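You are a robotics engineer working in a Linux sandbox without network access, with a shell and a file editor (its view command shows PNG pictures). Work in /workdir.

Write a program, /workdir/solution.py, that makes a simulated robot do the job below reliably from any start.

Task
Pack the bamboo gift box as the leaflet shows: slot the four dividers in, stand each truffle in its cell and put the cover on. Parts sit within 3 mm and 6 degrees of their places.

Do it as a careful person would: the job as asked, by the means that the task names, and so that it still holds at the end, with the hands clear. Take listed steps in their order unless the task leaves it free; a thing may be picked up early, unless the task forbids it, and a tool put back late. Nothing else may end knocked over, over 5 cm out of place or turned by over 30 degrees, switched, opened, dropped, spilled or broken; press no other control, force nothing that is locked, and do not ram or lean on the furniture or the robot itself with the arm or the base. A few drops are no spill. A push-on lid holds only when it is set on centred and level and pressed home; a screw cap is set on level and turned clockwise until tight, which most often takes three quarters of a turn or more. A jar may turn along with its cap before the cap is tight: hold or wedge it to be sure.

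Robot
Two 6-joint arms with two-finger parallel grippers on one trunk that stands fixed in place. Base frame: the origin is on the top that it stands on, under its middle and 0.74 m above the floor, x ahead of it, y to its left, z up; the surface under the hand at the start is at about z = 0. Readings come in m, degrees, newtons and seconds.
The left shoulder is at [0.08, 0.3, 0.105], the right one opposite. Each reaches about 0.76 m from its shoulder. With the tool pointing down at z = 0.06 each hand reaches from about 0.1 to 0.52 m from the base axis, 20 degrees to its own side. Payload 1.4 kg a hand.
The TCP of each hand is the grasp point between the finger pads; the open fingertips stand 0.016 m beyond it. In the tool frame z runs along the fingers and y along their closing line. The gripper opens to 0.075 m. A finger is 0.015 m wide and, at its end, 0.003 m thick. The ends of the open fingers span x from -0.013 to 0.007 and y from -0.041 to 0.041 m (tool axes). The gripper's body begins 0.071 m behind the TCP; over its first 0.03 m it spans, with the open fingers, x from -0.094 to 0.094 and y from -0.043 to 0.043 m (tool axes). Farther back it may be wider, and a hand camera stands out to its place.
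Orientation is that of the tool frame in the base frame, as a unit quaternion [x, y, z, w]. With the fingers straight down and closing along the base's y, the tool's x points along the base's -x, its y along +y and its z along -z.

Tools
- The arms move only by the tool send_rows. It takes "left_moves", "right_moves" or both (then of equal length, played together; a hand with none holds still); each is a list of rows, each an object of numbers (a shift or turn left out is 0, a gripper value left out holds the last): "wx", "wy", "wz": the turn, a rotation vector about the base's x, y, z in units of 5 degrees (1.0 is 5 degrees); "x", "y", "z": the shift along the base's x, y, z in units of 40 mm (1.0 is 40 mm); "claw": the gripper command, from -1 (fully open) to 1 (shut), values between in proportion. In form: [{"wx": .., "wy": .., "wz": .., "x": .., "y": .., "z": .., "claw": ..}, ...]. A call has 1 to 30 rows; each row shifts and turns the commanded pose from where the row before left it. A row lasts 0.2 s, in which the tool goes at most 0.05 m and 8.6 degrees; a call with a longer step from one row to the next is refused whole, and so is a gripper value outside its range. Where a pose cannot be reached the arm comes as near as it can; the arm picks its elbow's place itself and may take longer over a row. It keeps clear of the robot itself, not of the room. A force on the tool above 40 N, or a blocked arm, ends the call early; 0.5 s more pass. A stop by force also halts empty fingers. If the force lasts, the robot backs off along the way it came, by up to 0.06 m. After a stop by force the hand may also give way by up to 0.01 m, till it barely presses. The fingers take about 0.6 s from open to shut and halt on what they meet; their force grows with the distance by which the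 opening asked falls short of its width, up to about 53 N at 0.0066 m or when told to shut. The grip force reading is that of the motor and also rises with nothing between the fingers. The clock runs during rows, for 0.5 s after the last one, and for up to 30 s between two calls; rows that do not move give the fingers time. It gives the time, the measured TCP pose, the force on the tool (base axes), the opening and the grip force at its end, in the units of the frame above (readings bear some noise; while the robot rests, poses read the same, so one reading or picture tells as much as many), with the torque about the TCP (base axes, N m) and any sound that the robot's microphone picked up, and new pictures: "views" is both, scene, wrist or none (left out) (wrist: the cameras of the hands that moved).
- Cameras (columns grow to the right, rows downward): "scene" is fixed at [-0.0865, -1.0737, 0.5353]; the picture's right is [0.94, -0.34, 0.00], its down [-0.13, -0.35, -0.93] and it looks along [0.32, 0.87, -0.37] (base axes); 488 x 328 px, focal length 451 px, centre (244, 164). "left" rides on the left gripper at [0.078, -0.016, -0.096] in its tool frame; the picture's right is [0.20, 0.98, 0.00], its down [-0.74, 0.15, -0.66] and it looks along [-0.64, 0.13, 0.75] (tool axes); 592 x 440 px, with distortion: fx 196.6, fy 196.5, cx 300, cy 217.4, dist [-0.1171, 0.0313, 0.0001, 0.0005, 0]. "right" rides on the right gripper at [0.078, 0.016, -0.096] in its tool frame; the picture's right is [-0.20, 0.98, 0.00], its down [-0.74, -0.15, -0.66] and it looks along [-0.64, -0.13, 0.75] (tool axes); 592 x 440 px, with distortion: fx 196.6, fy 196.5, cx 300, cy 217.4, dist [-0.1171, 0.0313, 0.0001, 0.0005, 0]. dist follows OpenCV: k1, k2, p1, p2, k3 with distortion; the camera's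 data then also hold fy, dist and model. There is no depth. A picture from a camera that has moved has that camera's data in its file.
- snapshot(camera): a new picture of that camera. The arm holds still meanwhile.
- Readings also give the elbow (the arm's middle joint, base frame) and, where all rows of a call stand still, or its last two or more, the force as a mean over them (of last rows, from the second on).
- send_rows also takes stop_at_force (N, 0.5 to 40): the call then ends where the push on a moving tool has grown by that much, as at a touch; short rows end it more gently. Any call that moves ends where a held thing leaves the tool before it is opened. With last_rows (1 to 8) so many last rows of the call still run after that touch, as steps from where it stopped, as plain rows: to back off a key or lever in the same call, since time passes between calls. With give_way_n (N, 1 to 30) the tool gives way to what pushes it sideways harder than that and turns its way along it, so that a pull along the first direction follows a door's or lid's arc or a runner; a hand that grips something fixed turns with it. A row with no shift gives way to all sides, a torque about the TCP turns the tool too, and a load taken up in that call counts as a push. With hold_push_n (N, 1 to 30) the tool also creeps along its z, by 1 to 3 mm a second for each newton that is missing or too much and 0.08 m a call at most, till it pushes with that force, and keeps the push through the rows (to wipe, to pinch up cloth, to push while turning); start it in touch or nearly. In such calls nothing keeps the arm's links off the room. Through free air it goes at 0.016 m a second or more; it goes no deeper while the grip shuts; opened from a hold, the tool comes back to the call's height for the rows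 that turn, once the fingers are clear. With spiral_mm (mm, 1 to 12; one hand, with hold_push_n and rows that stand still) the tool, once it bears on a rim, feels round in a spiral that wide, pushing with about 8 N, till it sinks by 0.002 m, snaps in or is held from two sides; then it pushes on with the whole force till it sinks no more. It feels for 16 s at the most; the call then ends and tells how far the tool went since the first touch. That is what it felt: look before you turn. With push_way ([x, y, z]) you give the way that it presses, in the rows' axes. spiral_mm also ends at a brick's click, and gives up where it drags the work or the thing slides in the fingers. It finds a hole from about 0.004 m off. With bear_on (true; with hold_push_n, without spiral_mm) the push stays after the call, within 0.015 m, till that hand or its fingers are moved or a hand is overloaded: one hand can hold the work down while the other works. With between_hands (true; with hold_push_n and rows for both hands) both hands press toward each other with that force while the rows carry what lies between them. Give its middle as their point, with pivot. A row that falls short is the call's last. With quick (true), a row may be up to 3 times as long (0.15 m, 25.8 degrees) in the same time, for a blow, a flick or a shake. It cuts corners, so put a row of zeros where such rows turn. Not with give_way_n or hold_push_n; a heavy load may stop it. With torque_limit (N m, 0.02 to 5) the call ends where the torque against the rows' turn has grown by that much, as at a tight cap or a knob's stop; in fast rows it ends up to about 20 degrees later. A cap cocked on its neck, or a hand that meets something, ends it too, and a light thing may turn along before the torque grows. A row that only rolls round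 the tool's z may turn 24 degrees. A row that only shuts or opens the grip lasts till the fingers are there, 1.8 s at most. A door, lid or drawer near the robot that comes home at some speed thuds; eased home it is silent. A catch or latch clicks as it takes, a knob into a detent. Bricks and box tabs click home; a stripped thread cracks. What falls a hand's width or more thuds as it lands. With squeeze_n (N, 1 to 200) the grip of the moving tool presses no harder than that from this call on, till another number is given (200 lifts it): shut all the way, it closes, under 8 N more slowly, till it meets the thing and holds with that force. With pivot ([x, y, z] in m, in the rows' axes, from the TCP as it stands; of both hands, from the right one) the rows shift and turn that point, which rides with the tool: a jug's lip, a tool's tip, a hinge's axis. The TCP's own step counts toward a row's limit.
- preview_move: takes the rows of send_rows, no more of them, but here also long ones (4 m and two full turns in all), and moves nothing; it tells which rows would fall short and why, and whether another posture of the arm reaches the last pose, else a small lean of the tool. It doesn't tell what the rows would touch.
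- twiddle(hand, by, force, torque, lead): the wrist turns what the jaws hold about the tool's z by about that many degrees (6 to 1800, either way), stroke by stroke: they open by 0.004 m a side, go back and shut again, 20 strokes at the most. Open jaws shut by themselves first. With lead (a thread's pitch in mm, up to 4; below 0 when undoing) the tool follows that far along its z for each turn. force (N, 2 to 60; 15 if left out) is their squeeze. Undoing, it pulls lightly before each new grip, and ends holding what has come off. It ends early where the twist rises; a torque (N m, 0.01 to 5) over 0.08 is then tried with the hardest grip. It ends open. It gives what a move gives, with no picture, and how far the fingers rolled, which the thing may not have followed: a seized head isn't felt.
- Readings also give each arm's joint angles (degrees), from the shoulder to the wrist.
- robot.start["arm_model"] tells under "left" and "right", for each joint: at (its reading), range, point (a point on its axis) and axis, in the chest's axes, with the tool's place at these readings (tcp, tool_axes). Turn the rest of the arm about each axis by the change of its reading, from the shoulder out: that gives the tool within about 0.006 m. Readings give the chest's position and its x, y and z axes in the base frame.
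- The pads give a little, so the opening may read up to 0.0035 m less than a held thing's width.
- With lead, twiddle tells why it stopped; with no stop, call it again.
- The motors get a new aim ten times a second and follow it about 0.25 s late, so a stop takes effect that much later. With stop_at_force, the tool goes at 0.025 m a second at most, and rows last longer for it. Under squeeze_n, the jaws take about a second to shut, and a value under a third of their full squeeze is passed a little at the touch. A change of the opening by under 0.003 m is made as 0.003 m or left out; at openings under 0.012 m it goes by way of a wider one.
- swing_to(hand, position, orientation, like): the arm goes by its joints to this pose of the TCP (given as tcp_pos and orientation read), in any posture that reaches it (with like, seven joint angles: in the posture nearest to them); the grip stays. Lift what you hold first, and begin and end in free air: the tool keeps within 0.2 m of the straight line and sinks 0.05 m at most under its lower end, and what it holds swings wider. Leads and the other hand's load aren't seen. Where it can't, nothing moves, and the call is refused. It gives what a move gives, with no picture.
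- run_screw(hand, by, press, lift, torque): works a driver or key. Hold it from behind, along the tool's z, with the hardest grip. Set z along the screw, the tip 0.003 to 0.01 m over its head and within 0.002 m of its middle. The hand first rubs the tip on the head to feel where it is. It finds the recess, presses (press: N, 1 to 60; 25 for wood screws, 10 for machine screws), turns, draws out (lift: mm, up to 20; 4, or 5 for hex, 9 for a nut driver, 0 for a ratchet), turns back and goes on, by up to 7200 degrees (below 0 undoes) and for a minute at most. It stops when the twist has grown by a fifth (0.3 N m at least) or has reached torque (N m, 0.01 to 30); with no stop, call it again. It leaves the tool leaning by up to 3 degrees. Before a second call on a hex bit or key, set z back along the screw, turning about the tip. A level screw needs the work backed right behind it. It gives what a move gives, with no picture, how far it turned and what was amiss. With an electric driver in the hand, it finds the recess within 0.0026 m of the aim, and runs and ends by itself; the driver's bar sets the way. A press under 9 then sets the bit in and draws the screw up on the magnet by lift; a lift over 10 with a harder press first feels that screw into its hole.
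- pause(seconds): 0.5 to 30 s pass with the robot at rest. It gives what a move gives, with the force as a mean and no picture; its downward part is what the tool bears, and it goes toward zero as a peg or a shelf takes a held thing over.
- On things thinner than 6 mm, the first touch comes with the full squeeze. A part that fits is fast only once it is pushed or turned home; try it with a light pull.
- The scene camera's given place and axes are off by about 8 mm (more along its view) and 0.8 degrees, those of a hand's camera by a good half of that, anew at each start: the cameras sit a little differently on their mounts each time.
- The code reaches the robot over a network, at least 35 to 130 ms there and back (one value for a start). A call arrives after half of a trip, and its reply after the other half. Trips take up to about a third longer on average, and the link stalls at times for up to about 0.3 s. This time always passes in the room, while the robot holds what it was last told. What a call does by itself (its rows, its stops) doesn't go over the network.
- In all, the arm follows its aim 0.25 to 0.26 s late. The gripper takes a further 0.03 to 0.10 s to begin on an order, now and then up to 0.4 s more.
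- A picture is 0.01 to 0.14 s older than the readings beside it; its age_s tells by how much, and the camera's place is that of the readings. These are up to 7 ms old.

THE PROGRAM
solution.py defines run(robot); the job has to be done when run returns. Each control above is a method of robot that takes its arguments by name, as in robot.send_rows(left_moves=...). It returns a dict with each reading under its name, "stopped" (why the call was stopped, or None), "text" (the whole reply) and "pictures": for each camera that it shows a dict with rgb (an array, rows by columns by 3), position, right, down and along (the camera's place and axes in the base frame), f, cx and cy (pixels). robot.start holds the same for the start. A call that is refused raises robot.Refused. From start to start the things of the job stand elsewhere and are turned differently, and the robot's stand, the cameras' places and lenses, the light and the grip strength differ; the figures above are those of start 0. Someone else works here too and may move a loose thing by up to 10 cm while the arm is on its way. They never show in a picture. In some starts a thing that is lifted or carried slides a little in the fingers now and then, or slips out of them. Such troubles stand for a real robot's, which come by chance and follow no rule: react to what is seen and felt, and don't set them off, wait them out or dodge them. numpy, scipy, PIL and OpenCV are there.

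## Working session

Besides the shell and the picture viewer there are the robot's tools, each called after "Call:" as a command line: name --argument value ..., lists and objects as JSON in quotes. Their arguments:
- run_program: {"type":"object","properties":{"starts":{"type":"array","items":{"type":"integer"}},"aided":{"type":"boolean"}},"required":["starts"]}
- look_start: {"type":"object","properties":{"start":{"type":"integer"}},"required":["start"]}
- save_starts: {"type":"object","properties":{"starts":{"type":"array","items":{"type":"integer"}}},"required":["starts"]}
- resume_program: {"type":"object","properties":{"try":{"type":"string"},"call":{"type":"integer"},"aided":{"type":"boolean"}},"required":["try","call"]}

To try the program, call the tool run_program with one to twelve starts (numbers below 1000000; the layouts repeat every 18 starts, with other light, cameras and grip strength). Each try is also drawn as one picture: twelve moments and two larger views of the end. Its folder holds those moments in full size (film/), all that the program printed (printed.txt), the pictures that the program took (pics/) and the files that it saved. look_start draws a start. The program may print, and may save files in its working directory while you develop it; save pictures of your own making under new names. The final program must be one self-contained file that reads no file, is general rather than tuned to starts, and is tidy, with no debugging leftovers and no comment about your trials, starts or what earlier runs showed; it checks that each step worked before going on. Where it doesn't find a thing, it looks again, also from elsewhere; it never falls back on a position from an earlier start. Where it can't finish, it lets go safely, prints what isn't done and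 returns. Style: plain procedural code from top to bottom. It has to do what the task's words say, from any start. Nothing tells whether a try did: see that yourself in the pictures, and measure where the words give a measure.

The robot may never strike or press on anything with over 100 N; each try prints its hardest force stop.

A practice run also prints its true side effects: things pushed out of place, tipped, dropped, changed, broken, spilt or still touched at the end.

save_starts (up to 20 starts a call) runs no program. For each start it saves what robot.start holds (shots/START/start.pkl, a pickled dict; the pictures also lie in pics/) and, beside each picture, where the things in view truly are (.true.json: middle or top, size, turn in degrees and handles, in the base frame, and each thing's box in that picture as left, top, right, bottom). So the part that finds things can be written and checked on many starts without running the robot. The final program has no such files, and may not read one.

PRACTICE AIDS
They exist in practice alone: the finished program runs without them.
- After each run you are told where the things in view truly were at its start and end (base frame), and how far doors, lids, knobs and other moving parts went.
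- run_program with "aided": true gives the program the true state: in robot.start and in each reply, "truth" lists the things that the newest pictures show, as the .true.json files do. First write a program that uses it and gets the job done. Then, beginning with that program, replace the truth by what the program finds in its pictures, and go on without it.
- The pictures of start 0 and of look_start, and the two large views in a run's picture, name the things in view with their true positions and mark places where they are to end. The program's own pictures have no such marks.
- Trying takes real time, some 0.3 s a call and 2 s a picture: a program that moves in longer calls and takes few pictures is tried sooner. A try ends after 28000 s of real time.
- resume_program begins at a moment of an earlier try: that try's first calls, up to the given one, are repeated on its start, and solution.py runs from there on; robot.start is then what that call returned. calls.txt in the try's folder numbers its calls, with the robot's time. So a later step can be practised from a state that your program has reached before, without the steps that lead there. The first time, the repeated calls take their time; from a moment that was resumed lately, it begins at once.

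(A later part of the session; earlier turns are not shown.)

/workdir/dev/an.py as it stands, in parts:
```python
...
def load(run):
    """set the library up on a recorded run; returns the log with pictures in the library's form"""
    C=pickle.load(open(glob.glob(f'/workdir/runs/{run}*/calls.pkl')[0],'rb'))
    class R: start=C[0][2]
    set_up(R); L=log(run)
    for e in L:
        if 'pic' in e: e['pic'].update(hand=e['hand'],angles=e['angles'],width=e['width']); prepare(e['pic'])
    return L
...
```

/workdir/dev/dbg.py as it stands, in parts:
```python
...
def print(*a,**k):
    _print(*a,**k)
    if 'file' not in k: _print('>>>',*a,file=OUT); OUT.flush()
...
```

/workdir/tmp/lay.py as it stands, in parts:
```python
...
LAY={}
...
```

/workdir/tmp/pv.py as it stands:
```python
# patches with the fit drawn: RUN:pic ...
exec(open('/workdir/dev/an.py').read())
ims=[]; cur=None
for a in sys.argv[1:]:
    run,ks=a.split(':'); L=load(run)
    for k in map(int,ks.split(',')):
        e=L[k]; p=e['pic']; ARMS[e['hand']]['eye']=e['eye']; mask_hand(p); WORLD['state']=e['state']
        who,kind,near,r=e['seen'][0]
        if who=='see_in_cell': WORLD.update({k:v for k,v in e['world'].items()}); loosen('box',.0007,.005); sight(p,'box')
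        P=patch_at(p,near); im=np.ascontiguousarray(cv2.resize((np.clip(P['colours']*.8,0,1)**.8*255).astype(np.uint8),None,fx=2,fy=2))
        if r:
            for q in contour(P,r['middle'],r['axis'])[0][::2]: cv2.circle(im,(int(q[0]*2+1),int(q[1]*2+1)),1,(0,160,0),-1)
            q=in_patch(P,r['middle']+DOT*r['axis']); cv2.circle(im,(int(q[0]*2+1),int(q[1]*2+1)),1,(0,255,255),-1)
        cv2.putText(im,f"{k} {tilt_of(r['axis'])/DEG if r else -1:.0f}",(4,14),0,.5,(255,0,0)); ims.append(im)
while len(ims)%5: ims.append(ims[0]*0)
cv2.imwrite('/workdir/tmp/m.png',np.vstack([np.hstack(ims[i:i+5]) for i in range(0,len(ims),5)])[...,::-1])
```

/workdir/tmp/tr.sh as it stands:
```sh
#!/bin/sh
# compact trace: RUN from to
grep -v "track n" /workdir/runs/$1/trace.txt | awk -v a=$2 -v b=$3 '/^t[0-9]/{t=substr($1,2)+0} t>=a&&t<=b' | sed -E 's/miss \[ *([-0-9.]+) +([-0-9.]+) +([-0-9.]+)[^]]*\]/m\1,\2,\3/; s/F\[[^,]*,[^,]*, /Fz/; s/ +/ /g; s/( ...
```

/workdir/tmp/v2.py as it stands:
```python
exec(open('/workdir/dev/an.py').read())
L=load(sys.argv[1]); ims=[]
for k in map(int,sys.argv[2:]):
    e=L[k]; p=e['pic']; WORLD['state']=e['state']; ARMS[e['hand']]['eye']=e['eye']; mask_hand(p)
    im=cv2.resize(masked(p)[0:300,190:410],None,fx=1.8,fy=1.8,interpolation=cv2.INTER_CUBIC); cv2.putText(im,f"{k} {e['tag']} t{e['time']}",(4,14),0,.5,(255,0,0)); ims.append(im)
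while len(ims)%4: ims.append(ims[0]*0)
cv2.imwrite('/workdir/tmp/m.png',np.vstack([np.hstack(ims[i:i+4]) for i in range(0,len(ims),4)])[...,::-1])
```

View /workdir/runs/025_start7/film.png

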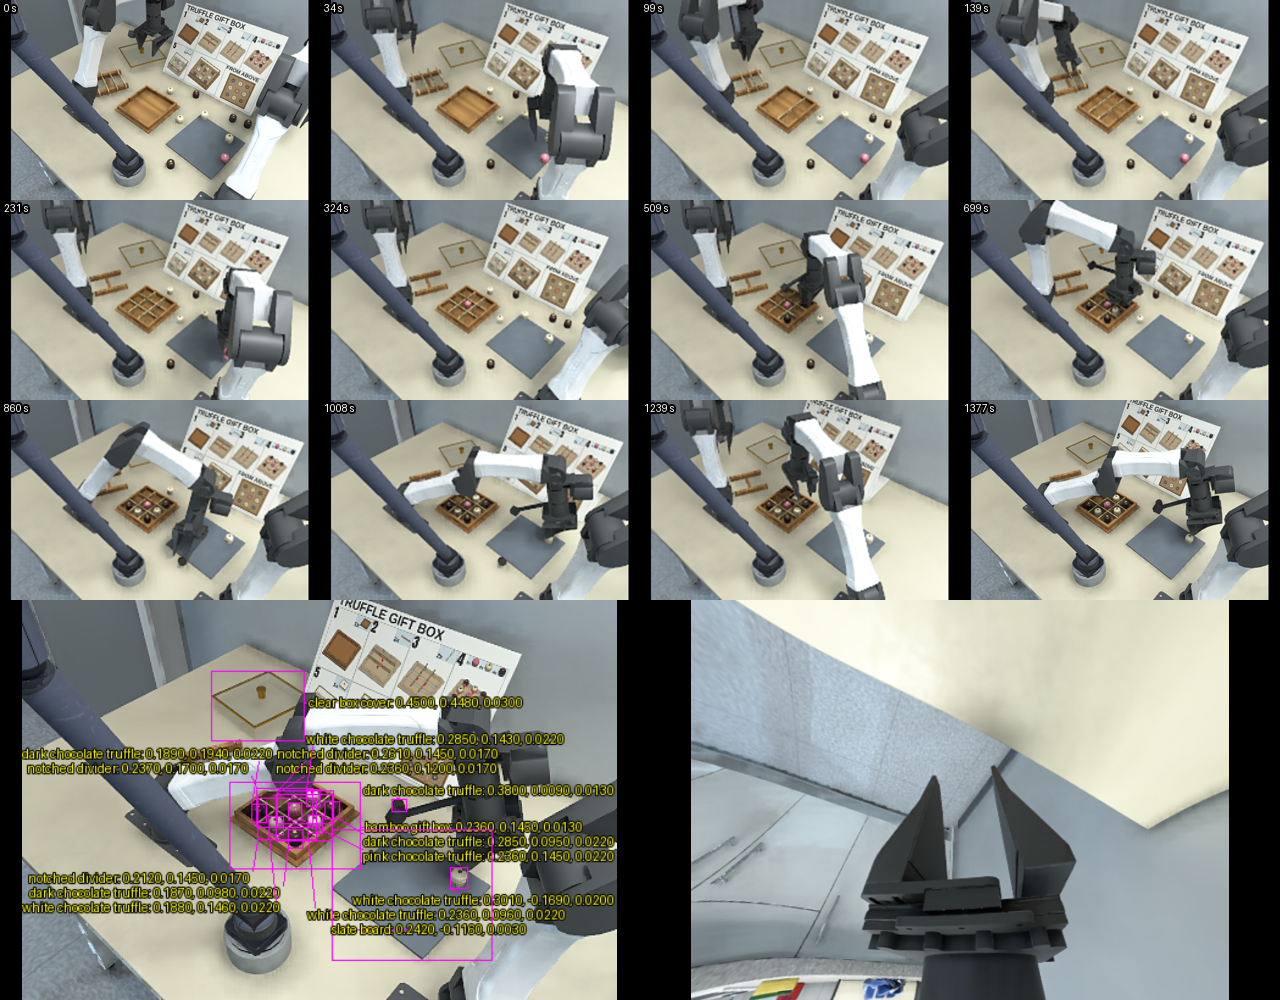

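```bash
cd /workdir; python tmp/v2.py 025_start7 130 199 281 357; cp tmp/m.png tmp/a.png; python tmp/pv.py 025_start7:130,199,281,357; python -c "
import cv2,numpy as np
a=cv2.imread('tmp/a.png'); b=cv2.imread('tmp/m.png'); cv2.imwrite('tmp/m.png',np.vstack([a[:,:1530],b]))"; tmp/tr.sh 025_start7 835 875; tmp/tr.sh 025_start7 1000 1030
```

```text
t838.0 c696 travel x1 to [370.6 49.8 90. ] m0.4,-1.4,-1.1 Fz-1.3] w30.7 
t839.1 c697 grip left 41 -> 40.8 force 0.0
t840.4 c698 pick_truffle x1 to [384.8 49.8 68.8] m1.,-2.1,-0.1 Fz1.6] w40.8 
 see_again dark pic239 [406.1 51.9 14. ] d[0.6 2.1 0. ] tilt 2 s1.50
t843.0 c702 pick_truffle x1 to [384.2 50. 56.2] m-0.9,-0.3,-0.1 Fz1.8] w40.8 
 see_again dark pic240 [407.1 50.7 13. ] d[ 1. -1.3 -1. ] tilt 81 s1.44
t845.2 c704 pick_truffle x1 to [400.4 50.1 23.6] m0.2,-0.7,-1.1 Fz0.1] w40.8 
 see_again dark pic241 [407.8 52.2 13. ] d[0.7 1.5 0. ] tilt 69 s1.46
t847.3 c706 grip left 23 -> 25.2 force 2.9
t849.1 c708 pick_truffle x1 to [386.2 48.9 53.5] m-0.8,0.7,-2.2 Fz-2.3] w25.2 
t850.6 c710 rise x1 to [386.4 48.2 90. ] m-0.7,0.3,-1.3 Fz-3.1] w25.2 
t853.9 c711 travel x1 to [104.7 -98.8 90. ] m1.4,1.,1.5 Fz-0.3] w25.2 
t855.3 c713 set_aside x1 to [104.7 -98.8 57.2] m0.6,1.8,0.6 Fz0.9] w25.2 
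t857.4 c714 set_aside x1 to [104.7 -98.8 29.2] m0.6,1.,0.8 Fz1.5] w25.2 
t858.6 c716 grip left 41 -> 41.0 force 0.0
t860.5 c718 set_aside x1 to [123.4 -94.7 58.4] m0.8,-0.1,-1.7 Fz-3.5] w41.0 
t862.6 c721 rise x1 to [123.1 -94.6 90. ] m0.6,0.3,-0.9 Fz-1.6] w41.0 
t867.7 c722 travel x1 to [100.4 -98.6 96.5] m-3.5,2.5,-0.1 Fz2.5] w41.0 
t868.5 c723 grip left 41 -> 41.0 force 0.0
t869.9 c724 pick_truffle x1 to [100.4 -98.6 73.5] m0.9,0.9,1.9 Fz0.8] w41.0 
 see_again dark pic246 [ 121. -104.2 13. ] d[21. -4.2 -1. ] tilt 112 s1.38
>>> Trouble: there is no way to take the dark truffle
t871.5 c726 rise x1 to [ 99.4 -98.4 90. ] m-0.3,0.7,0.3 Fz-2.8] w41.0 
t1004.6 c825 pick_truffle x5 to [ 289.9 -153.1 65.2] m-4.,-0.,-4.9 Fz-0.1] w41.5 
 see_again white pic279 [ 296.2 -166.8 20. ] d[-1. -1.1 0. ] tilt 0 s1.68
t1011.3 c831 pick_truffle x5 to [ 288.9 -154.2 65.2] m-3.2,-0.4,-2.8 Fz0.9] w41.5 
 see_again white pic280 [ 295.9 -168. 20. ] d[-0.3 -1.2 0. ] tilt 0 s1.70
t1016.9 c837 pick_truffle x5 to [ 288.6 -155.4 65.2] m-3.5,0.2,-4.8 Fz1.0] w41.5 
 see_again white pic281 None
>>> Trouble: a white truffle isn't where it was
t1018.9 c839 rise x1 to [ 287.6 -153.2 90. ] m-1.7,-0.4,1.1 Fz1.2] w41.5 
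t1023.3 c840 travel x1 to [446.4 403.5 130. ] m31.,110.2,-1.2 Fz6.0] w41.5 stopped in row 19 (left hand): the force on t
>>> Trouble: the left arm was stopped on its way
t1025.0 c841 travel x1 to [446.4 403.5 130. ] m2.3,4.,-4. Fz2.4] w41.5 
t1027.6 c843 travel x1 to [435.9 163.2 130. ] m3.4,5.,0.3 Fz1.4] w41.5 
```

View /workdir/tmp/m.png

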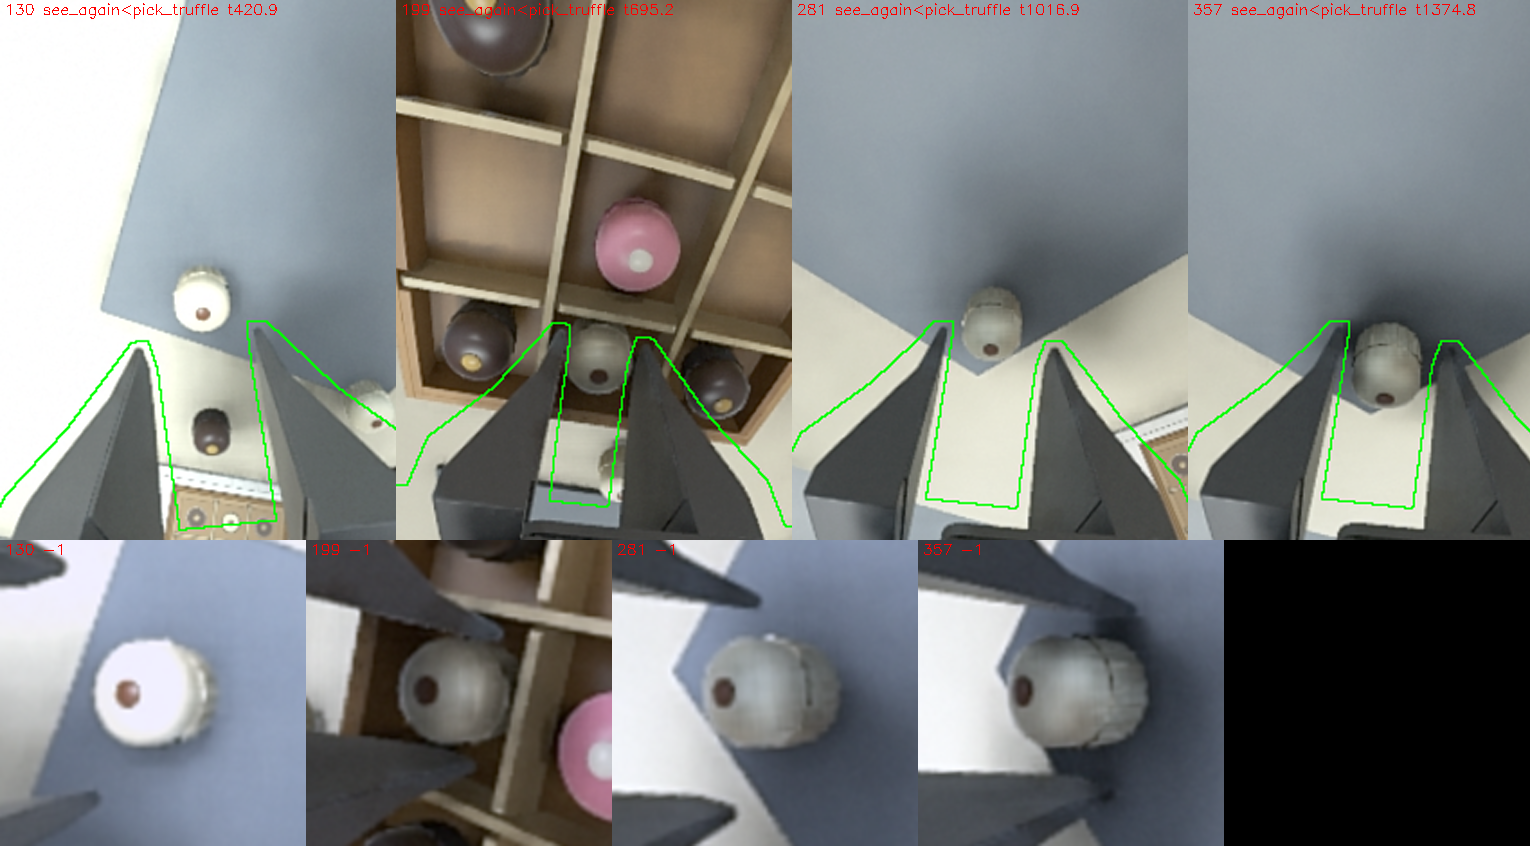

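```bash
cd /workdir; python - <<'E'
import pickle,numpy as np
for run in ('025_start7','025_start8'):
    C=pickle.load(open(f'runs/{run}/calls.pkl','rb'))
    for i,(n,k,r) in enumerate(C):
        if n=='send_rows' and r['stopped'] and 'force' in r['stopped']:
            h='left' if 'left_moves' in k else 'right'
            print(run,i,r['time_s'],r['stopped'],r[h+'_tcp_pos'],r[h+'_orientation'],r[h+'_joint angles'],len(k[h+'_moves']))
            p=[c[2] for c in C[:i] if c[0]=='send_rows'][-1]; print(' from',p[h+'_tcp_pos'],p[h+'_orientation'],p[h+'_joint angles']); print(r['text'][:420])
E
grep -E ">>>|grip .* 2[13]|in_cell \(|None|set_aside.* x1 .*w[12]" runs/025_start8/trace.txt | sed -E 's/ +/ /g; s/miss \[[^]]*\]//; s/F\[.*//' | cut -c1-170 | awk '!/in_cell \(|set_aside/ || ++n%2==0'
```

```text
025_start7 840 1023.3 stopped in row 19 (left hand): the force on the tool passed its limit at 43 N (the readings are from after the stop); the commanded pose is now the measured one [0.4875, 0.2881, 0.1288] [-0.008, 0.997, 0.0, 0.08] [1.5, 39.7, 0.0, 49.1, 81.9, 90.2, 2.3] 22
 from [0.2887, -0.1657, 0.0929] [0.477, 0.862, -0.102, 0.138] [63.2, 56.9, 0.0, 27.3, 76.0, 89.3, 5.4]
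time_s: 1023.3
left_tcp_pos: [0.4875, 0.2881, 0.1288]
left_orientation: [-0.008, 0.997, 0.0, 0.08]
left_wrist_force: [2.8, 1.4, 6.0]
left_torque: [-0.05, -0.48, 0.15]
left_grip_width: 0.0415
left_gripper_force: 1.1
left_joint angles: [1.5, 39.7, 0.0, 49.1, 81.9, 90.2, 2.3]
left_elbow: [0.2491, 0.2951, 0.3079]
right_tcp_pos: [0.2244, -0.5086, 0.1116]
right_orientation: [0.448, 0.894, 0.005, 0.016]
right_wrist_force: [
025_start8 684 764.2 stopped in row 2 (left hand): the force on the tool passed its limit at 40 N (the readings are from after the stop); the commanded pose is now the measured one [0.378, 0.135, 0.0405] [-0.005, 1.0, -0.001, 0.022] [24.8, 27.6, 0.0, 89.1, 61.0, 90.9, 25.4] 2
 from [0.3745, 0.1354, 0.0335] [-0.005, 1.0, 0.002, 0.01] [24.9, 28.5, 0.0, 89.6, 60.9, 90.7, 25.5]
time_s: 764.2
left_tcp_pos: [0.378, 0.135, 0.0405]
left_orientation: [-0.005, 1.0, -0.001, 0.022]
left_wrist_force: [4.5, -1.0, 17.2]
left_torque: [0.32, 0.08, -0.03]
left_grip_width: 0.0312
left_gripper_force: 0.0
left_joint angles: [24.8, 27.6, 0.0, 89.1, 61.0, 90.9, 25.4]
left_elbow: [0.189, 0.2398, 0.3391]
right_tcp_pos: [0.2295, -0.4974, 0.0965]
right_orientation: [0.462, 0.887, -0.006, 0.02]
right_wrist_force: 
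t291.4 c257 grip right 23 -> 28.6 force 2.4
 in_cell (-1, -1) pic99 off 6.2 [ 6.2 -0.4 0. ] true [5.5 0.7 0. ] tilt 0
t374.3 c334 grip left 23 -> 25.2 force 1.7
 in_cell (-1, -1) pic120 off 9.0 [-8.7 -2.2 -0. ] true [-9. -2. 0.] tilt 0
t426.6 c394 grip left 23 -> 24.7 force 1.9
 in_cell (-1, -1) pic130 off 1.2 [ 1.1 -0.4 -0. ] true [1. 0. 0.] tilt 0
t459.4 c427 grip left 23 -> 23.8 force 5.2
 in_cell (0, -1) pic141 off 2.9 [-2.4 1.5 0. ] true [-3. 2. 0.] tilt 0
t495.6 c465 grip left 23 -> 24.2 force 2.6
 in_cell (0, -1) pic154 off 0.5 [ 0.4 0.3 -0. ] true [0. 1. 0.] tilt 0
t548.4 c516 grip right 23 -> 38.6 force 5.6
>>> Trouble: the right hand has no proper hold of the truffle
t638.1 c574 grip left 23 -> 26.2 force 3.7
 in_cell (1, -1) pic191 off 7.7 [ 6.5 4.2 -0. ] true [6. 4. 0.] tilt 0
>>> Trouble: the left hand doesn't get to a truffle
t892.4 c774 grip left 23 -> 25.4 force 1.4
 in_cell (1, -1) pic235 off 0.4 [ 0.4 0.2 -0. ] true [-0. 0. 0.] tilt 0
t948.1 c832 grip left 23 -> 23.5 force 10.3
>>> Trouble: the truffle has slipped out of the fingers
t1047.0 c905 grip left 23 -> 24.5 force 4.0
 in_cell (-1, 0) pic270 off 1.6 [-1.6 0.2 -0. ] true [-2. 1. 0.] tilt 0
t1090.3 c950 grip left 23 -> 23.5 force 11.0
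>>> Trouble: the truffle has slipped out of the fingers
>>> Trouble: there is no way to take the white truffle
t1279.3 c1081 grip left 23 -> 24.0 force 4.8
t1366.4 c1152 grip right 23 -> 23.8 force 5.3
t1382.6 c1164 set_aside right x1 to [193.3 -70. 40.5]  
t1455.5 c1229 grip right 23 -> 24.2 force 11.5
>>> Trouble: the truffle has slipped out of the fingers
t1542.3 c1290 grip left 23 -> 24.0 force 4.0
 in_cell (-1, 1) pic372 off 0.6 [-0.6 -0.2 -0. ] true [0. 0. 0.] tilt 0
t1602.6 c1351 grip left 23 -> 22.1 force 0.1
t1603.9 c1352 grip left 21 -> 19.7 force 2.6
 in_cell (0, 0) pic386 off inf [ 6.4 -1.3 0. ] true [ 7. 1. -1.] tilt 95
t1661.2 c1410 grip left 23 -> 23.5 force 0.1
t1662.0 c1411 grip left 21 -> 19.9 force 2.1
 in_cell (0, 0) pic399 off inf [ 0.3 -2.3 -1. ] true [ 0. 0. -1.] tilt 95
>>> Trouble: there is no way to take the pink truffle
>>> GAVE UP there was too much trouble
>>> done 4 5 False
```

```bash
cd /workdir; tmp/tr.sh 025_start8 270 415 | grep -v close_in; tmp/tr.sh 025_start8 535 552;  tmp/tr.sh 025_start8 625 770 | grep -v close_in
```

```text
t270.7 c237 travel x1 to [ 365.7 -253.4 96.5] m1.1,-1.8,-1.2 Fz1.0] w41.0 
t271.5 c238 grip right 41 -> 41.0 force 0.1
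t272.7 c239 pick_truffle x1 to [ 365.7 -253.4 73.5] m0.6,-0.2,0.5 Fz1.6] w41.0 
 see_again dark pic83 [ 379.2 -238.9 14. ] d[12. 14.1 0. ] tilt 0 s1.84
t274.7 c243 pick_truffle x1 to [ 377.7 -239.3 61.5] m0.7,0.1,0.6 Fz-0.3] w41.0 
 see_again dark pic84 [ 378.7 -238.5 14. ] d[-0.5 0.4 0. ] tilt 0 s1.95
t280.6 c249 pick_truffle x5 to [ 377.3 -238.9 26.5] m-3.3,-0.,2.6 Fz25.7] w40.8 
 see_again dark pic85 [ 378.2 -240.4 14. ] d[-0.5 -1.9 0. ] tilt 0 s1.83
t285.7 c255 pick_truffle x5 to [ 376.7 -240.8 26.5] m-4.,-0.5,1.3 Fz29.1] w40.6 
 see_again dark pic86 [ 376.2 -241.5 14. ] d[-2. -1.1 0. ] tilt 0 s1.75
t291.4 c257 grip right 23 -> 28.6 force 2.4
t293.3 c259 pick_truffle x1 to [ 374.5 -244.5 62.7] m2.9,1.3,-12.7 Fz-2.7] w24.7 
t294.7 c260 rise x1 to [ 377.5 -245.3 90. ] m2.8,0.1,-9.5 Fz-2.4] w24.7 
t301.1 c261 travel x1 to [271.8 146.4 90. ] m-2.7,4.,-4.6 Fz-2.1] w24.7 
t321.5 c284 set_in_cell x1 to [251.4 153.1 34.3] m0.7,1.3,2.6 Fz-1.9] w24.7 
 dot_off (-1, -1) pic94 [-2.1 3.5] true [-118.8 -15.9 -8. ] tilt 0
t330.0 c294 set_in_cell x1 to [253.9 150.4 34.3] m-0.4,0.8,2.4 Fz-0.1] w24.7 
 dot_off (-1, -1) pic97 [0. 0.9] true [-118.8 -15.9 -8. ] tilt 0
t331.3 c296 grip right 31 -> 30.7 force 0.2
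 see_in_cell dark pic98 [255.4 152.1 22. ] d[ 6.4 -0.7 -0. ] tilt 0 s1.60
 in_cell (-1, -1) pic98 off 6.4 [ 6.4 -0.3 -0. ] true [5.5 0.7 0. ] tilt 0
t333.3 c298 set_in_cell x1 to [254.5 151. 63.9] m0.2,-0.2,0.6 Fz-0.6] w30.7 
 see_in_cell dark pic99 [253.5 152.6 22. ] d[ 6.1 -0.8 0. ] tilt 0 s1.84
 in_cell (-1, -1) pic99 off 6.2 [ 6.2 -0.4 0. ] true [5.5 0.7 0. ] tilt 0
t335.4 c300 rise x1 to [252.4 150.5 90. ] m0.5,-0.1,2.4 Fz-2.5] w30.7 
t344.4 c302 park x2 to [ 220.9 -491.5 120. ] m3.3,-0.3,0.7 Fz1.3] w30.7 
t347.8 c305 travel x1 to [252. 152.6 90.5] m0.8,0.,0.7 Fz1.5] w15.1 
t348.9 c306 grip left 31 -> 31.2 force 0.1
t349.9 c307 pick_truffle x1 to [252. 152.6 74.5] m-0.6,0.9,0.8 Fz1.2] w31.2 
 see_again dark pic100 [269.3 150.2 22. ] d[15.8 -2.4 0. ] tilt 0 s1.86
t351.6 c311 rise x1 to [251.5 151. 90. ] m-1.7,0.1,-0.7 Fz-2.4] w31.2 
t355.6 c312 travel x1 to [269.3 155.1 90. ] m-0.1,-0.9,-0.8 Fz1.1] w31.2 
t356.4 c313 grip left 31 -> 31.2 force 0.1
t357.4 c314 pick_truffle x1 to [269.3 155.1 73.6] m-0.4,-0.,0.1 Fz1.9] w31.2 
 see_again dark pic101 [269.1 149.3 22. ] d[-0.2 -0.9 -0. ] tilt 0 s1.90
t359.3 c318 pick_truffle x1 to [269.1 154.2 61.6] m-0.4,-0.1,0.6 Fz1.1] w31.2 
 see_again dark pic102 [268.9 149.5 22. ] d[-0.2 0.2 0. ] tilt 0 s1.86
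t365.0 c324 pick_truffle x5 to [268.9 154.4 33.6] m-0.6,1.5,-0.6 Fz0.4] w31.2 
 see_again dark pic103 [269.7 143. 21. ] d[ 0.7 -6.5 -1. ] tilt 98 s1.10
t370.0 c330 pick_truffle x5 to [269.7 147.9 32.6] m-1.1,0.6,0.1 Fz0.6] w31.2 
 see_again dark pic104 [271.3 141.7 21. ] d[ 1.6 -1.3 0. ] tilt 87 s1.08
t373.2 c332 pick_truffle x1 to [271.6 146.5 32.6] m0.3,-0.1,0.5 Fz-0.4] w31.0 
 see_again dark pic105 [273. 144.9 22. ] d[1.5 3.3 1. ] tilt 0 s1.35
t374.3 c334 grip left 23 -> 25.2 force 1.7
t375.8 c336 pick_truffle x1 to [274.3 144.8 61.5] m4.3,-5.9,-1.2 Fz-1.5] w25.2 
t377.0 c337 rise x1 to [280.3 140.3 90. ] m5.,-7.4,-1.2 Fz-3.7] w25.2 
t381.0 c338 travel x1 to [252. 153.1 90. ] m4.8,2.3,-1.4 Fz-2.3] w25.2 
t393.5 c352 set_in_cell x1 to [274.3 144.7 31. ] m-2.7,-1.,1. Fz2.8] w25.2 
 dot_off (-1, -1) pic111 [-0.4 1.8] true [-6. 1. 3.] tilt 22
t401.6 c362 set_in_cell x1 to [271.4 142.8 31. ] m-1.7,-0.4,0. Fz3.0] w25.2 
 dot_off (-1, -1) pic114 [-3.9 -0.1] true [-8. -1. 3.] tilt 15
t410.3 c373 set_in_cell x1 to [274.2 143.2 31. ] m-0.5,-0.3,2.2 Fz6.8] w25.2 
 dot_off (-1, -1) pic118 [ 0.5 -0. ] true [-4. -1. 4.] tilt 15
t412.5 c375 grip left 31 -> 31.2 force 0.1
 see_in_cell dark pic119 [262. 142.7 22. ] d[-8.5 -2. -0. ] tilt 0 s1.84
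 in_cell (-1, -1) pic119 off 8.8 [-8.5 -2. -0. ] true [-9. -2. 0.] tilt 0
t414.4 c377 set_in_cell x1 to [273.6 143.3 62.1] m1.3,1.4,-1.2 Fz0.9] w31.2 
 see_in_cell dark pic120 [261.1 142.1 22. ] d[-8.7 -2.2 -0. ] tilt 0 s1.91
 in_cell (-1, -1) pic120 off 9.0 [-8.7 -2.2 -0. ] true [-9. -2. 0.] tilt 0
t537.6 c508 pick_truffle x5 to [488.3 -61. 24.8] m-1.4,-0.2,2. Fz11.4] w40.8 
 see_again white pic157 [495.3 -57.2 14. ] d[ 1.4 0.6 -0. ] tilt 0 s1.35
t542.6 c514 pick_truffle x5 to [489.7 -60.4 24.8] m-2.9,0.4,1.4 Fz16.1] w40.8 
 see_again white pic158 [494.9 -58.3 14. ] d[-0.4 -1.2 0. ] tilt 0 s1.38
t548.4 c516 grip right 23 -> 38.6 force 5.6
>>> Trouble: the right hand has no proper hold of the truffle
t549.4 c517 give_back x1 to [487.3 -62.3 26.4] m-1.,0.9,-1. Fz9.8] w38.4 
t550.6 c518 grip right 41 -> 41.3 force 0.2
t625.0 c558 pick_truffle x1 to [218.2 -19.2 76.3] m0.4,-1.2,-0.4 Fz1.1] w41.3 
 see_again dark pic174 [220.6 -22.3 14. ] d[-2.8 -0.8 -3.1] tilt 0 s1.61
t626.9 c562 rise x1 to [219. -19. 90.] m0.5,0.3,-0.1 Fz-1.9] w41.3 
t629.1 c563 travel x1 to [219.8 -21. 96.5] m-0.6,-1.8,-0.2 Fz-0.6] w41.3 
t629.8 c564 grip left 41 -> 41.3 force 0.1
t631.0 c565 pick_truffle x1 to [219.8 -21. 73.5] m-1.3,-0.2,-2.8 Fz0.5] w41.3 
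 see_again dark pic175 [218.3 -24.7 14. ] d[-2.2 -2.4 0. ] tilt 0 s1.72
t633.1 c569 pick_truffle x1 to [217.6 -23.4 61.5] m-0.3,-0.8,-1.1 Fz1.2] w41.3 
 see_again dark pic176 [218. -24.1 14. ] d[-0.4 0.6 0. ] tilt 0 s1.73
t636.1 c572 pick_truffle x2 to [217.2 -22.8 26.5] m-0.3,-0.3,-0.4 Fz-0.3] w41.3 
 see_again dark pic177 [218. -23.3 14. ] d[0. 0.8 0. ] tilt 0 s1.56
t638.1 c574 grip left 23 -> 26.2 force 3.7
t639.7 c576 pick_truffle x1 to [216.8 -21.5 60.8] m-1.,0.1,-0.4 Fz-3.1] w26.2 
t640.9 c577 rise x1 to [216.2 -20.7 90. ] m-0.6,1.1,1. Fz-1.8] w26.2 
t643.9 c578 travel x1 to [366.2 143.3 90. ] m1.3,0.1,-2.1 Fz1.6] w26.2 
t657.5 c593 set_in_cell x1 to [367. 143.9 32.6] m0.1,-0.,0.2 Fz0.8] w26.2 
 dot_off (1, -1) pic183 [ 0.1 -2.2] true [1. 0. 4.] tilt 16
t672.7 c612 set_in_cell x1 to [367.5 147. 32.6] m1.,0.1,-0.8 Fz1.7] w26.2 
 dot_off (1, -1) pic189 [ 0.5 -0. ] true [2. 2. 3.] tilt 16
t673.8 c614 grip left 31 -> 31.2 force 0.1
 see_in_cell dark pic190 [375.5 149.7 22. ] d[6.3 4.7 0. ] tilt 0 s1.60
 in_cell (1, -1) pic190 off 7.9 [6.3 4.7 0. ] true [6. 5. 0.] tilt 0
t675.8 c616 set_in_cell x1 to [368.7 147.1 59.8] m-1.2,0.8,-1.1 Fz-2.4] w31.2 
 see_in_cell dark pic191 [374.9 148.2 22. ] d[ 6.5 4.2 -0. ] tilt 0 s1.94
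 in_cell (1, -1) pic191 off 7.7 [ 6.5 4.2 -0. ] true [6. 4. 0.] tilt 0
t678.0 c618 rise x1 to [367.4 146.3 90. ] m-2.6,-1.,0.1 Fz-2.6] w31.2 
t681.5 c619 park x1 to [220.9 491.5 120. ] m-2.3,-1.5,-1.9 Fz1.7] w31.2 
t689.1 c623 travel x2 to [368.3 144.4 90. ] m8.1,-3.3,4.8 Fz-2.8] w41.5 
t690.2 c624 grip right 31 -> 31.4 force 0.0
t691.4 c625 pick_truffle x1 to [368.3 144.4 72.1] m2.3,1.7,2.1 Fz-2.4] w31.4 
 see_again dark pic192 [371.3 146.6 22. ] d[-3.6 -1.6 0. ] tilt 0 s1.79
t693.0 c627 rise x1 to [369.7 143.8 90. ] m3.6,-0.8,1.6 Fz-1.6] w31.4 
t700.3 c629 park x2 to [ 220.9 -491.5 120. ] m-0.2,1.8,0.3 Fz0.7] w31.4 
t704.4 c632 travel x1 to [369. 148.9 90.2] m0.3,-2.2,0.4 Fz-0.7] w31.2 
t705.2 c633 grip left 31 -> 31.2 force 0.1
t706.2 c634 pick_truffle x1 to [369. 148.9 74.2] m-2.5,-1.2,0.8 Fz0.3] w31.2 
 see_again dark pic193 [375.3 148.2 22. ] d[4. 1.6 0. ] tilt 0 s1.96
t707.8 c636 rise x1 to [367.2 151.3 90. ] m-1.6,0.,-0.1 Fz-2.6] w31.2 
t711.8 c637 park x1 to [220.9 491.5 120. ] m1.9,0.3,0.9 Fz1.0] w31.2 
t719.2 c641 travel x2 to [368.8 144.4 90. ] m-1.2,-2.6,0.6 Fz-1.2] w31.4 
t720.0 c642 grip right 31 -> 31.4 force 0.1
t722.9 c645 pick_truffle x3 to [368.8 144.4 72.1] m-2.4,0.4,-2.4 Fz-1.4] w31.4 
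 see_again dark pic194 [371.7 147.1 22. ] d[-3.6 -1.1 0. ] tilt 0 s1.74
t724.7 c647 rise x1 to [368. 143.4 90. ] m0.5,-1.3,2.2 Fz-0.9] w31.4 
t732.1 c649 park x2 to [ 220.9 -491.5 120. ] m-0.8,0.7,-2.6 Fz1.5] w31.4 
t736.0 c652 travel x1 to [368.2 143.7 90. ] m-2.8,2.8,4.4 Fz-1.3] w31.2 
t736.8 c653 grip left 31 -> 31.2 force 0.0
t737.9 c654 pick_truffle x1 to [368.2 143.7 73.6] m-0.3,2.4,1.2 Fz1.3] w31.2 
 see_again dark pic195 [374.5 150.4 22. ] d[ 2.8 3.3 -0. ] tilt 0 s1.97
t739.7 c658 rise x1 to [370.1 141.2 90. ] m-0.5,-0.1,-1.1 Fz-2.5] w31.2 
t742.3 c659 travel x1 to [373. 150.4 90.5] m0.8,-0.9,0.1 Fz-1.5] w31.2 
t743.0 c660 grip left 31 -> 31.2 force 0.0
t744.0 c661 pick_truffle x1 to [373. 150.4 74.5] m0.2,-1.2,-1.1 Fz1.8] w31.2 
 see_again dark pic196 [375.3 148. 22. ] d[ 0.8 -2.4 -0. ] tilt 0 s1.95
t749.3 c667 pick_truffle x5 to [373. 150.4 62.5] m-0.8,-0.3,-0.7 Fz0.3] w31.2 
 see_again dark pic197 [375. 147.6 22. ] d[-0.3 -0.4 0. ] tilt 0 s1.88
t755.0 c673 pick_truffle x5 to [372.7 150. 34.5] m-3.8,-0.9,4. Fz29.4] w31.2 
 see_again dark pic198 [368.2 147.1 22. ] d[-6.8 -0.5 0. ] tilt 0 s1.74
t760.0 c679 pick_truffle x5 to [365.9 149.5 34.5] m0.5,-1.,0.8 Fz34.3] w31.2 
 see_again dark pic199 [363.9 146.2 22. ] d[-4.3 -0.9 -0. ] tilt 0 s1.68
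t764.2 c684 pick_truffle x4 to [361.6 148.6 34.5] m7.,-1.2,7.2 Fz17.2] w31.2 stopped in row 2 (left hand): the force on 
 see_again dark pic200 [371.9 147. 22. ] d[8. 0.7 0. ] tilt 0 s1.75
>>> Trouble: the left hand doesn't get to a truffle
t765.8 c686 rise x1 to [368.5 149.5 90. ] m-2.3,1.4,-7.9 Fz-1.6] w31.2 
t768.4 c687 travel x1 to [446.6 403.5 130. ] m4.6,3.,-7.5 Fz-1.9] w31.2 
```

```bash
cd /workdir; python - <<'E'
import sys; sys.path.insert(0,'tmp')
import json,glob,numpy as np
from lay import LAY
for s,T in LAY.items():
    sl=[t for t in T if 'slate' in t['name']]; b=[t for t in T if 'gift' in t['name']]
    if sl: 
        t=sl[0]; c,y=np.array(t['centre'][:2]),np.radians(t['yaw']); R=np.array([[np.cos(y),np.sin(y)],[-np.sin(y),np.cos(y)]])
        e=[(round((np.abs(R@(np.array(u['centre'][:2])-c))-np.array(t['size'][:2])/2).max()*1e3),round(u['centre'][2]*1e3),u['tilt']) for u in T if 'truffle' in u['name']]
        print(s,t['centre'][:2],t['size'],t['yaw'],b and b[0]['centre'][:2],[x for x in e if abs(x[0])<16 or x[2]>1])
E
grep -n "track" runs/025_start8/trace.txt | head -16 | cut -c1-100; grep -A14 "^t301.1" runs/025_start8/trace.txt | grep track | cut -c1-100; cat tmp/mkset.py tmp/tev.py tmp/sev.py
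```

```text
0 [0.315, -0.168] [0.19, 0.19, 0.006] -95.0 [0.339, 0.043] [(9, 17, 22)]
1 [0.333, -0.27] [0.19, 0.19, 0.006] -90.0 [0.219, -0.056] []
2 [0.333, -0.22] [0.19, 0.19, 0.006] -90.0 [0.253, 0.01] [(11, 17, 19), (-13, 20, 0)]
3 [0.333, -0.27] [0.19, 0.19, 0.006] -90.0 [0.354, -0.019] [(16, 13, 84)]
4 [0.278, -0.215] [0.19, 0.19, 0.006] -103.0 [0.323, 0.081] []
8 [0.334, -0.079] [0.19, 0.19, 0.006] -93.0 [0.324, 0.184] [(11, 17, 18)]
14 [0.336, -0.167] [0.19, 0.19, 0.006] -91.0 [0.313, 0.065] [(10, 17, 21), (13, 17, 16)]
15 [0.333, -0.27] [0.19, 0.19, 0.006] -90.0 [0.239, -0.013] [(-5, 20, 0)]
17 [0.325, -0.198] [0.19, 0.19, 0.006] -92.0 [0.314, 0.063] []
17:   track n13 pic5 sup 0.80 innov [ 1.2 -2.2 -2.4  0.5 -0.6 -1.5]
18:   track n13 pic5 sup 0.81 innov [ 0. -0. -0.  0. -0.  0.]
19:   track n13 pic3 sup 0.78 innov [-3.4 -4.3 -1.6  0.   0.3 -0.1]
20:   track n13 pic1 sup 0.83 innov [-1.9 -2.7  2.5 -0.3  0.3  0. ]
21:   track n13 pic9 sup 0.71 innov [ 7.7 27.3  8.6  8.7  2.4 -5.1]
22:   track n13 pic8 sup 0.65 innov [-13.   -1.3 -10.1  -2.4   0.8  -0.6]
23:   track n7 pic5 sup 0.92 innov [-0.6  3.5  1.2 -0.   0.1  0.6]
24:   track n7 pic4 sup 0.91 innov [-0.4 -0.1  0.1 -0.   0.1  0. ]
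25:   track n4 pic1 sup 0.75 innov [ 3.6  3.4 -1.6 -0.3  0.1 -1.5]
26:   track n4 pic1 sup 0.75 innov [-0.2  0.1 -0.1 -0.   0.   0. ]
29:   track n7 pic14 sup 0.92 innov [-1.  -1.1  1.  -0.1  0.2 -0.1]
33:   track n7 pic15 sup 0.94 innov [ 4.8 -2.9  1.6 -0.3 -0.5 -0. ]
35:   track n7 pic16 sup 0.95 innov [ 1.3 -0.3  0.3 -0.1 -0.2 -0.1]
37:   track n7 pic17 sup 0.92 innov [ 0.2  0.3  0.1  0.  -0.1 -0.1]
42:   track n13 pic20 sup 0.88 innov [-1.4 -0.3 -0.  -0.2  0.2 -0.2]
44:   track n13 pic21 sup 0.86 innov [ 0.7  0.8 -0.4 -0.   0.   0.1]
   track n17 pic88 sup 0.67 innov [-18.  -12.9   9.5  -1.4  -1.4  -0.9]
   track n17 pic89 sup 0.71 innov [ 0.3 -1.2  1.3 -0.3 -0.2 -0.2]
   track n17 pic90 sup 0.72 innov [ 0.7 -0.7  1.6 -0.1 -0.2 -0. ]
   track n17 pic91 sup 0.73 innov [-0.1 -0.6  0.9 -0.  -0.1  0.1]
   track n17 pic92 sup 0.72 innov [-0.7  0.5  1.   0.  -0.1  0.2]
   track n17 pic93 sup 0.74 innov [-0.1 -0.2  0.4 -0.1 -0.1  0. ]
   track n17 pic94 sup 0.72 innov [-0.3 -0.2 -0.5 -0.1 -0.1 -0.1]
# close views of truffles with truth -> tmp/tset.pkl
exec(open('/workdir/dev/an.py').read())
S=[]
for run in ('013_start4','013_start3','013_start2'):
    L=load(run)
    for k,e in enumerate(L):
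        for who,kind,near,r in e.get('seen',[])[:1]:
            p=e['pic']; ARMS[e['hand']]['eye']=e['eye']; mask_hand(p); WORLD['state']=e['state'].copy(); WORLD.update(e['world'])
            if who=='see_in_cell': loosen('box',.0007,.005); sight(p,'box')
            T=[t for t in e['truth'] if kind in t['name']]
            t=min(T,key=lambda t:norm(t['centre']-near)) if T else None
            b=[t for t in e['truth'] if 'gift' in t['name']]
            rel=None
            if b and t:
                b=b[0]; B=shift(*b['centre'][:2],0,yaw_of(place_of('box'))+wrap(b['yaw']*DEG-yaw_of(place_of('box')),np.pi/2)); rel=apply(place_of('box')@inv(B),t['centre'])
            S.append(dict(run=run[-1],k=k,who=who,kind=kind,near=near,old=r,true=t,rel=rel,cam=camera_of(p),box=place_of('box'),pic=p))
pickle.dump(S,open('/workdir/tmp/tset.pkl','wb')); print(len(S))
exec(open('/workdir/dev/an.py').read())
import time
S=pickle.load(open('/workdir/tmp/tset.pkl','rb')); ims=[]; t0=time.time(); E=[]
want=sys.argv[1:]
for s in S:
    camera_of=lambda p:s['cam']; place_of=lambda n:s['box']; name=f"{s['run']}:{s['k']}"
    r=see_truffle(s['pic'],s['kind'],s['near'],12*MM); t=s['true']; cell='cell' in s['who']
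    tr=s['rel'] if cell else np.array(t['centre'])
    d=(r['middle']-tr)*1e3 if r else None
    odd=not r or abs(d[2])>1.2 or abs(tilt_of(r['axis'])/DEG-t['tilt'])>5 or (cell and norm(d[:2])>1.3) or r['score']<1.1
    if r and cell and not odd: E.append(apply(inv(along(s['cam'][:3,2],[0,0,0])),d*[1,1,0])[:2])
    if odd: print(name,s['kind'],s['who'][4:],'true z',round(t['centre'][2]*1e3),'tilt',t['tilt'],'->',f"{d} tilt {tilt_of(r['axis'])/DEG:.0f} s{r['score']:.2f}" if r else f"None near off {(s['near']-tr)*1e3}")
    if name in want or (odd and want==['odd']):
        P=patch_at(s['pic'],s['near']); im=np.ascontiguousarray(cv2.resize((np.clip(P['colours']*.8,0,1)**.8*255).astype(np.uint8),None,fx=1.5,fy=1.5))
        if r:
            for q in contour(P,r['middle'],r['axis'])[0][::2]: cv2.circle(im,(int(q[0]*1.5+1),int(q[1]*1.5+1)),1,(0,160,0),-1)
            q=in_patch(P,r['middle']+DOT*r['axis']); cv2.circle(im,(int(q[0]*1.5+1),int(q[1]*1.5+1)),1,(0,255,255),-1)
        cv2.putText(im,f"{name} {tilt_of(r['axis'])/DEG if r else -1:.0f}",(4,14),0,.5,(255,0,0)); ims.append(im)
print('cell errors mean',np.mean(E,0),'sd',np.std(E,0),len(E),'time',(time.time()-t0)/len(S))
if ims:
    while len(ims)%6: ims.append(ims[0]*0)
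    cv2.imwrite('/workdir/tmp/m.png',np.vstack([np.hstack(ims[i:i+6]) for i in range(0,len(ims),6)])[...,::-1])
exec(open('/workdir/dev/an.py').read())
import time
for run in sys.argv[1:]:
    L=load(run); sv=[]
    for e in L:
        if not e['tag'].startswith('survey'): break
        sv.append(e)
    if len(sv)<14: print(run,'no survey',len(sv),L[0]['tag']); continue
    P={h:[e['pic'] for e in sv if e['hand']==h] for h in HANDS}; it=iter(HANDS); survey=lambda h:P[h]; t0=time.time()
    look_around()
    T=[]
    for e in sv:
        for t in e['truth']:
            if 'truffle' in t['name'] and not any(norm(np.subtract(t['centre'],u['centre']))<.003 for u in T): T.append(t)
    print(run,len(T),'true; time %.0f'%(time.time()-t0)); o=''
    al=spot_truffles(P['left']+P['right'])
    for f in al:
        t=min(T,key=lambda t:norm(t['centre']-f['middle'])); d=(f['middle']-t['centre'])*1e3
        ok=norm(d)<25 and f['kind'] in t['name']
        o+=f"  {f['kind'][0]} s{f['score']:.2f} "+(f"dz{d[2]:.0f} xy{norm(d[:2]):.0f} t{tilt_of(f['axis'])/DEG:.0f}/{t['tilt']}" if ok else f"FALSE{f['middle']*1e3}")+('' if any(norm(f['middle']-l['middle'])<1e-6 for l in WORLD['loose']) else '(x)')
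    print(o)
```

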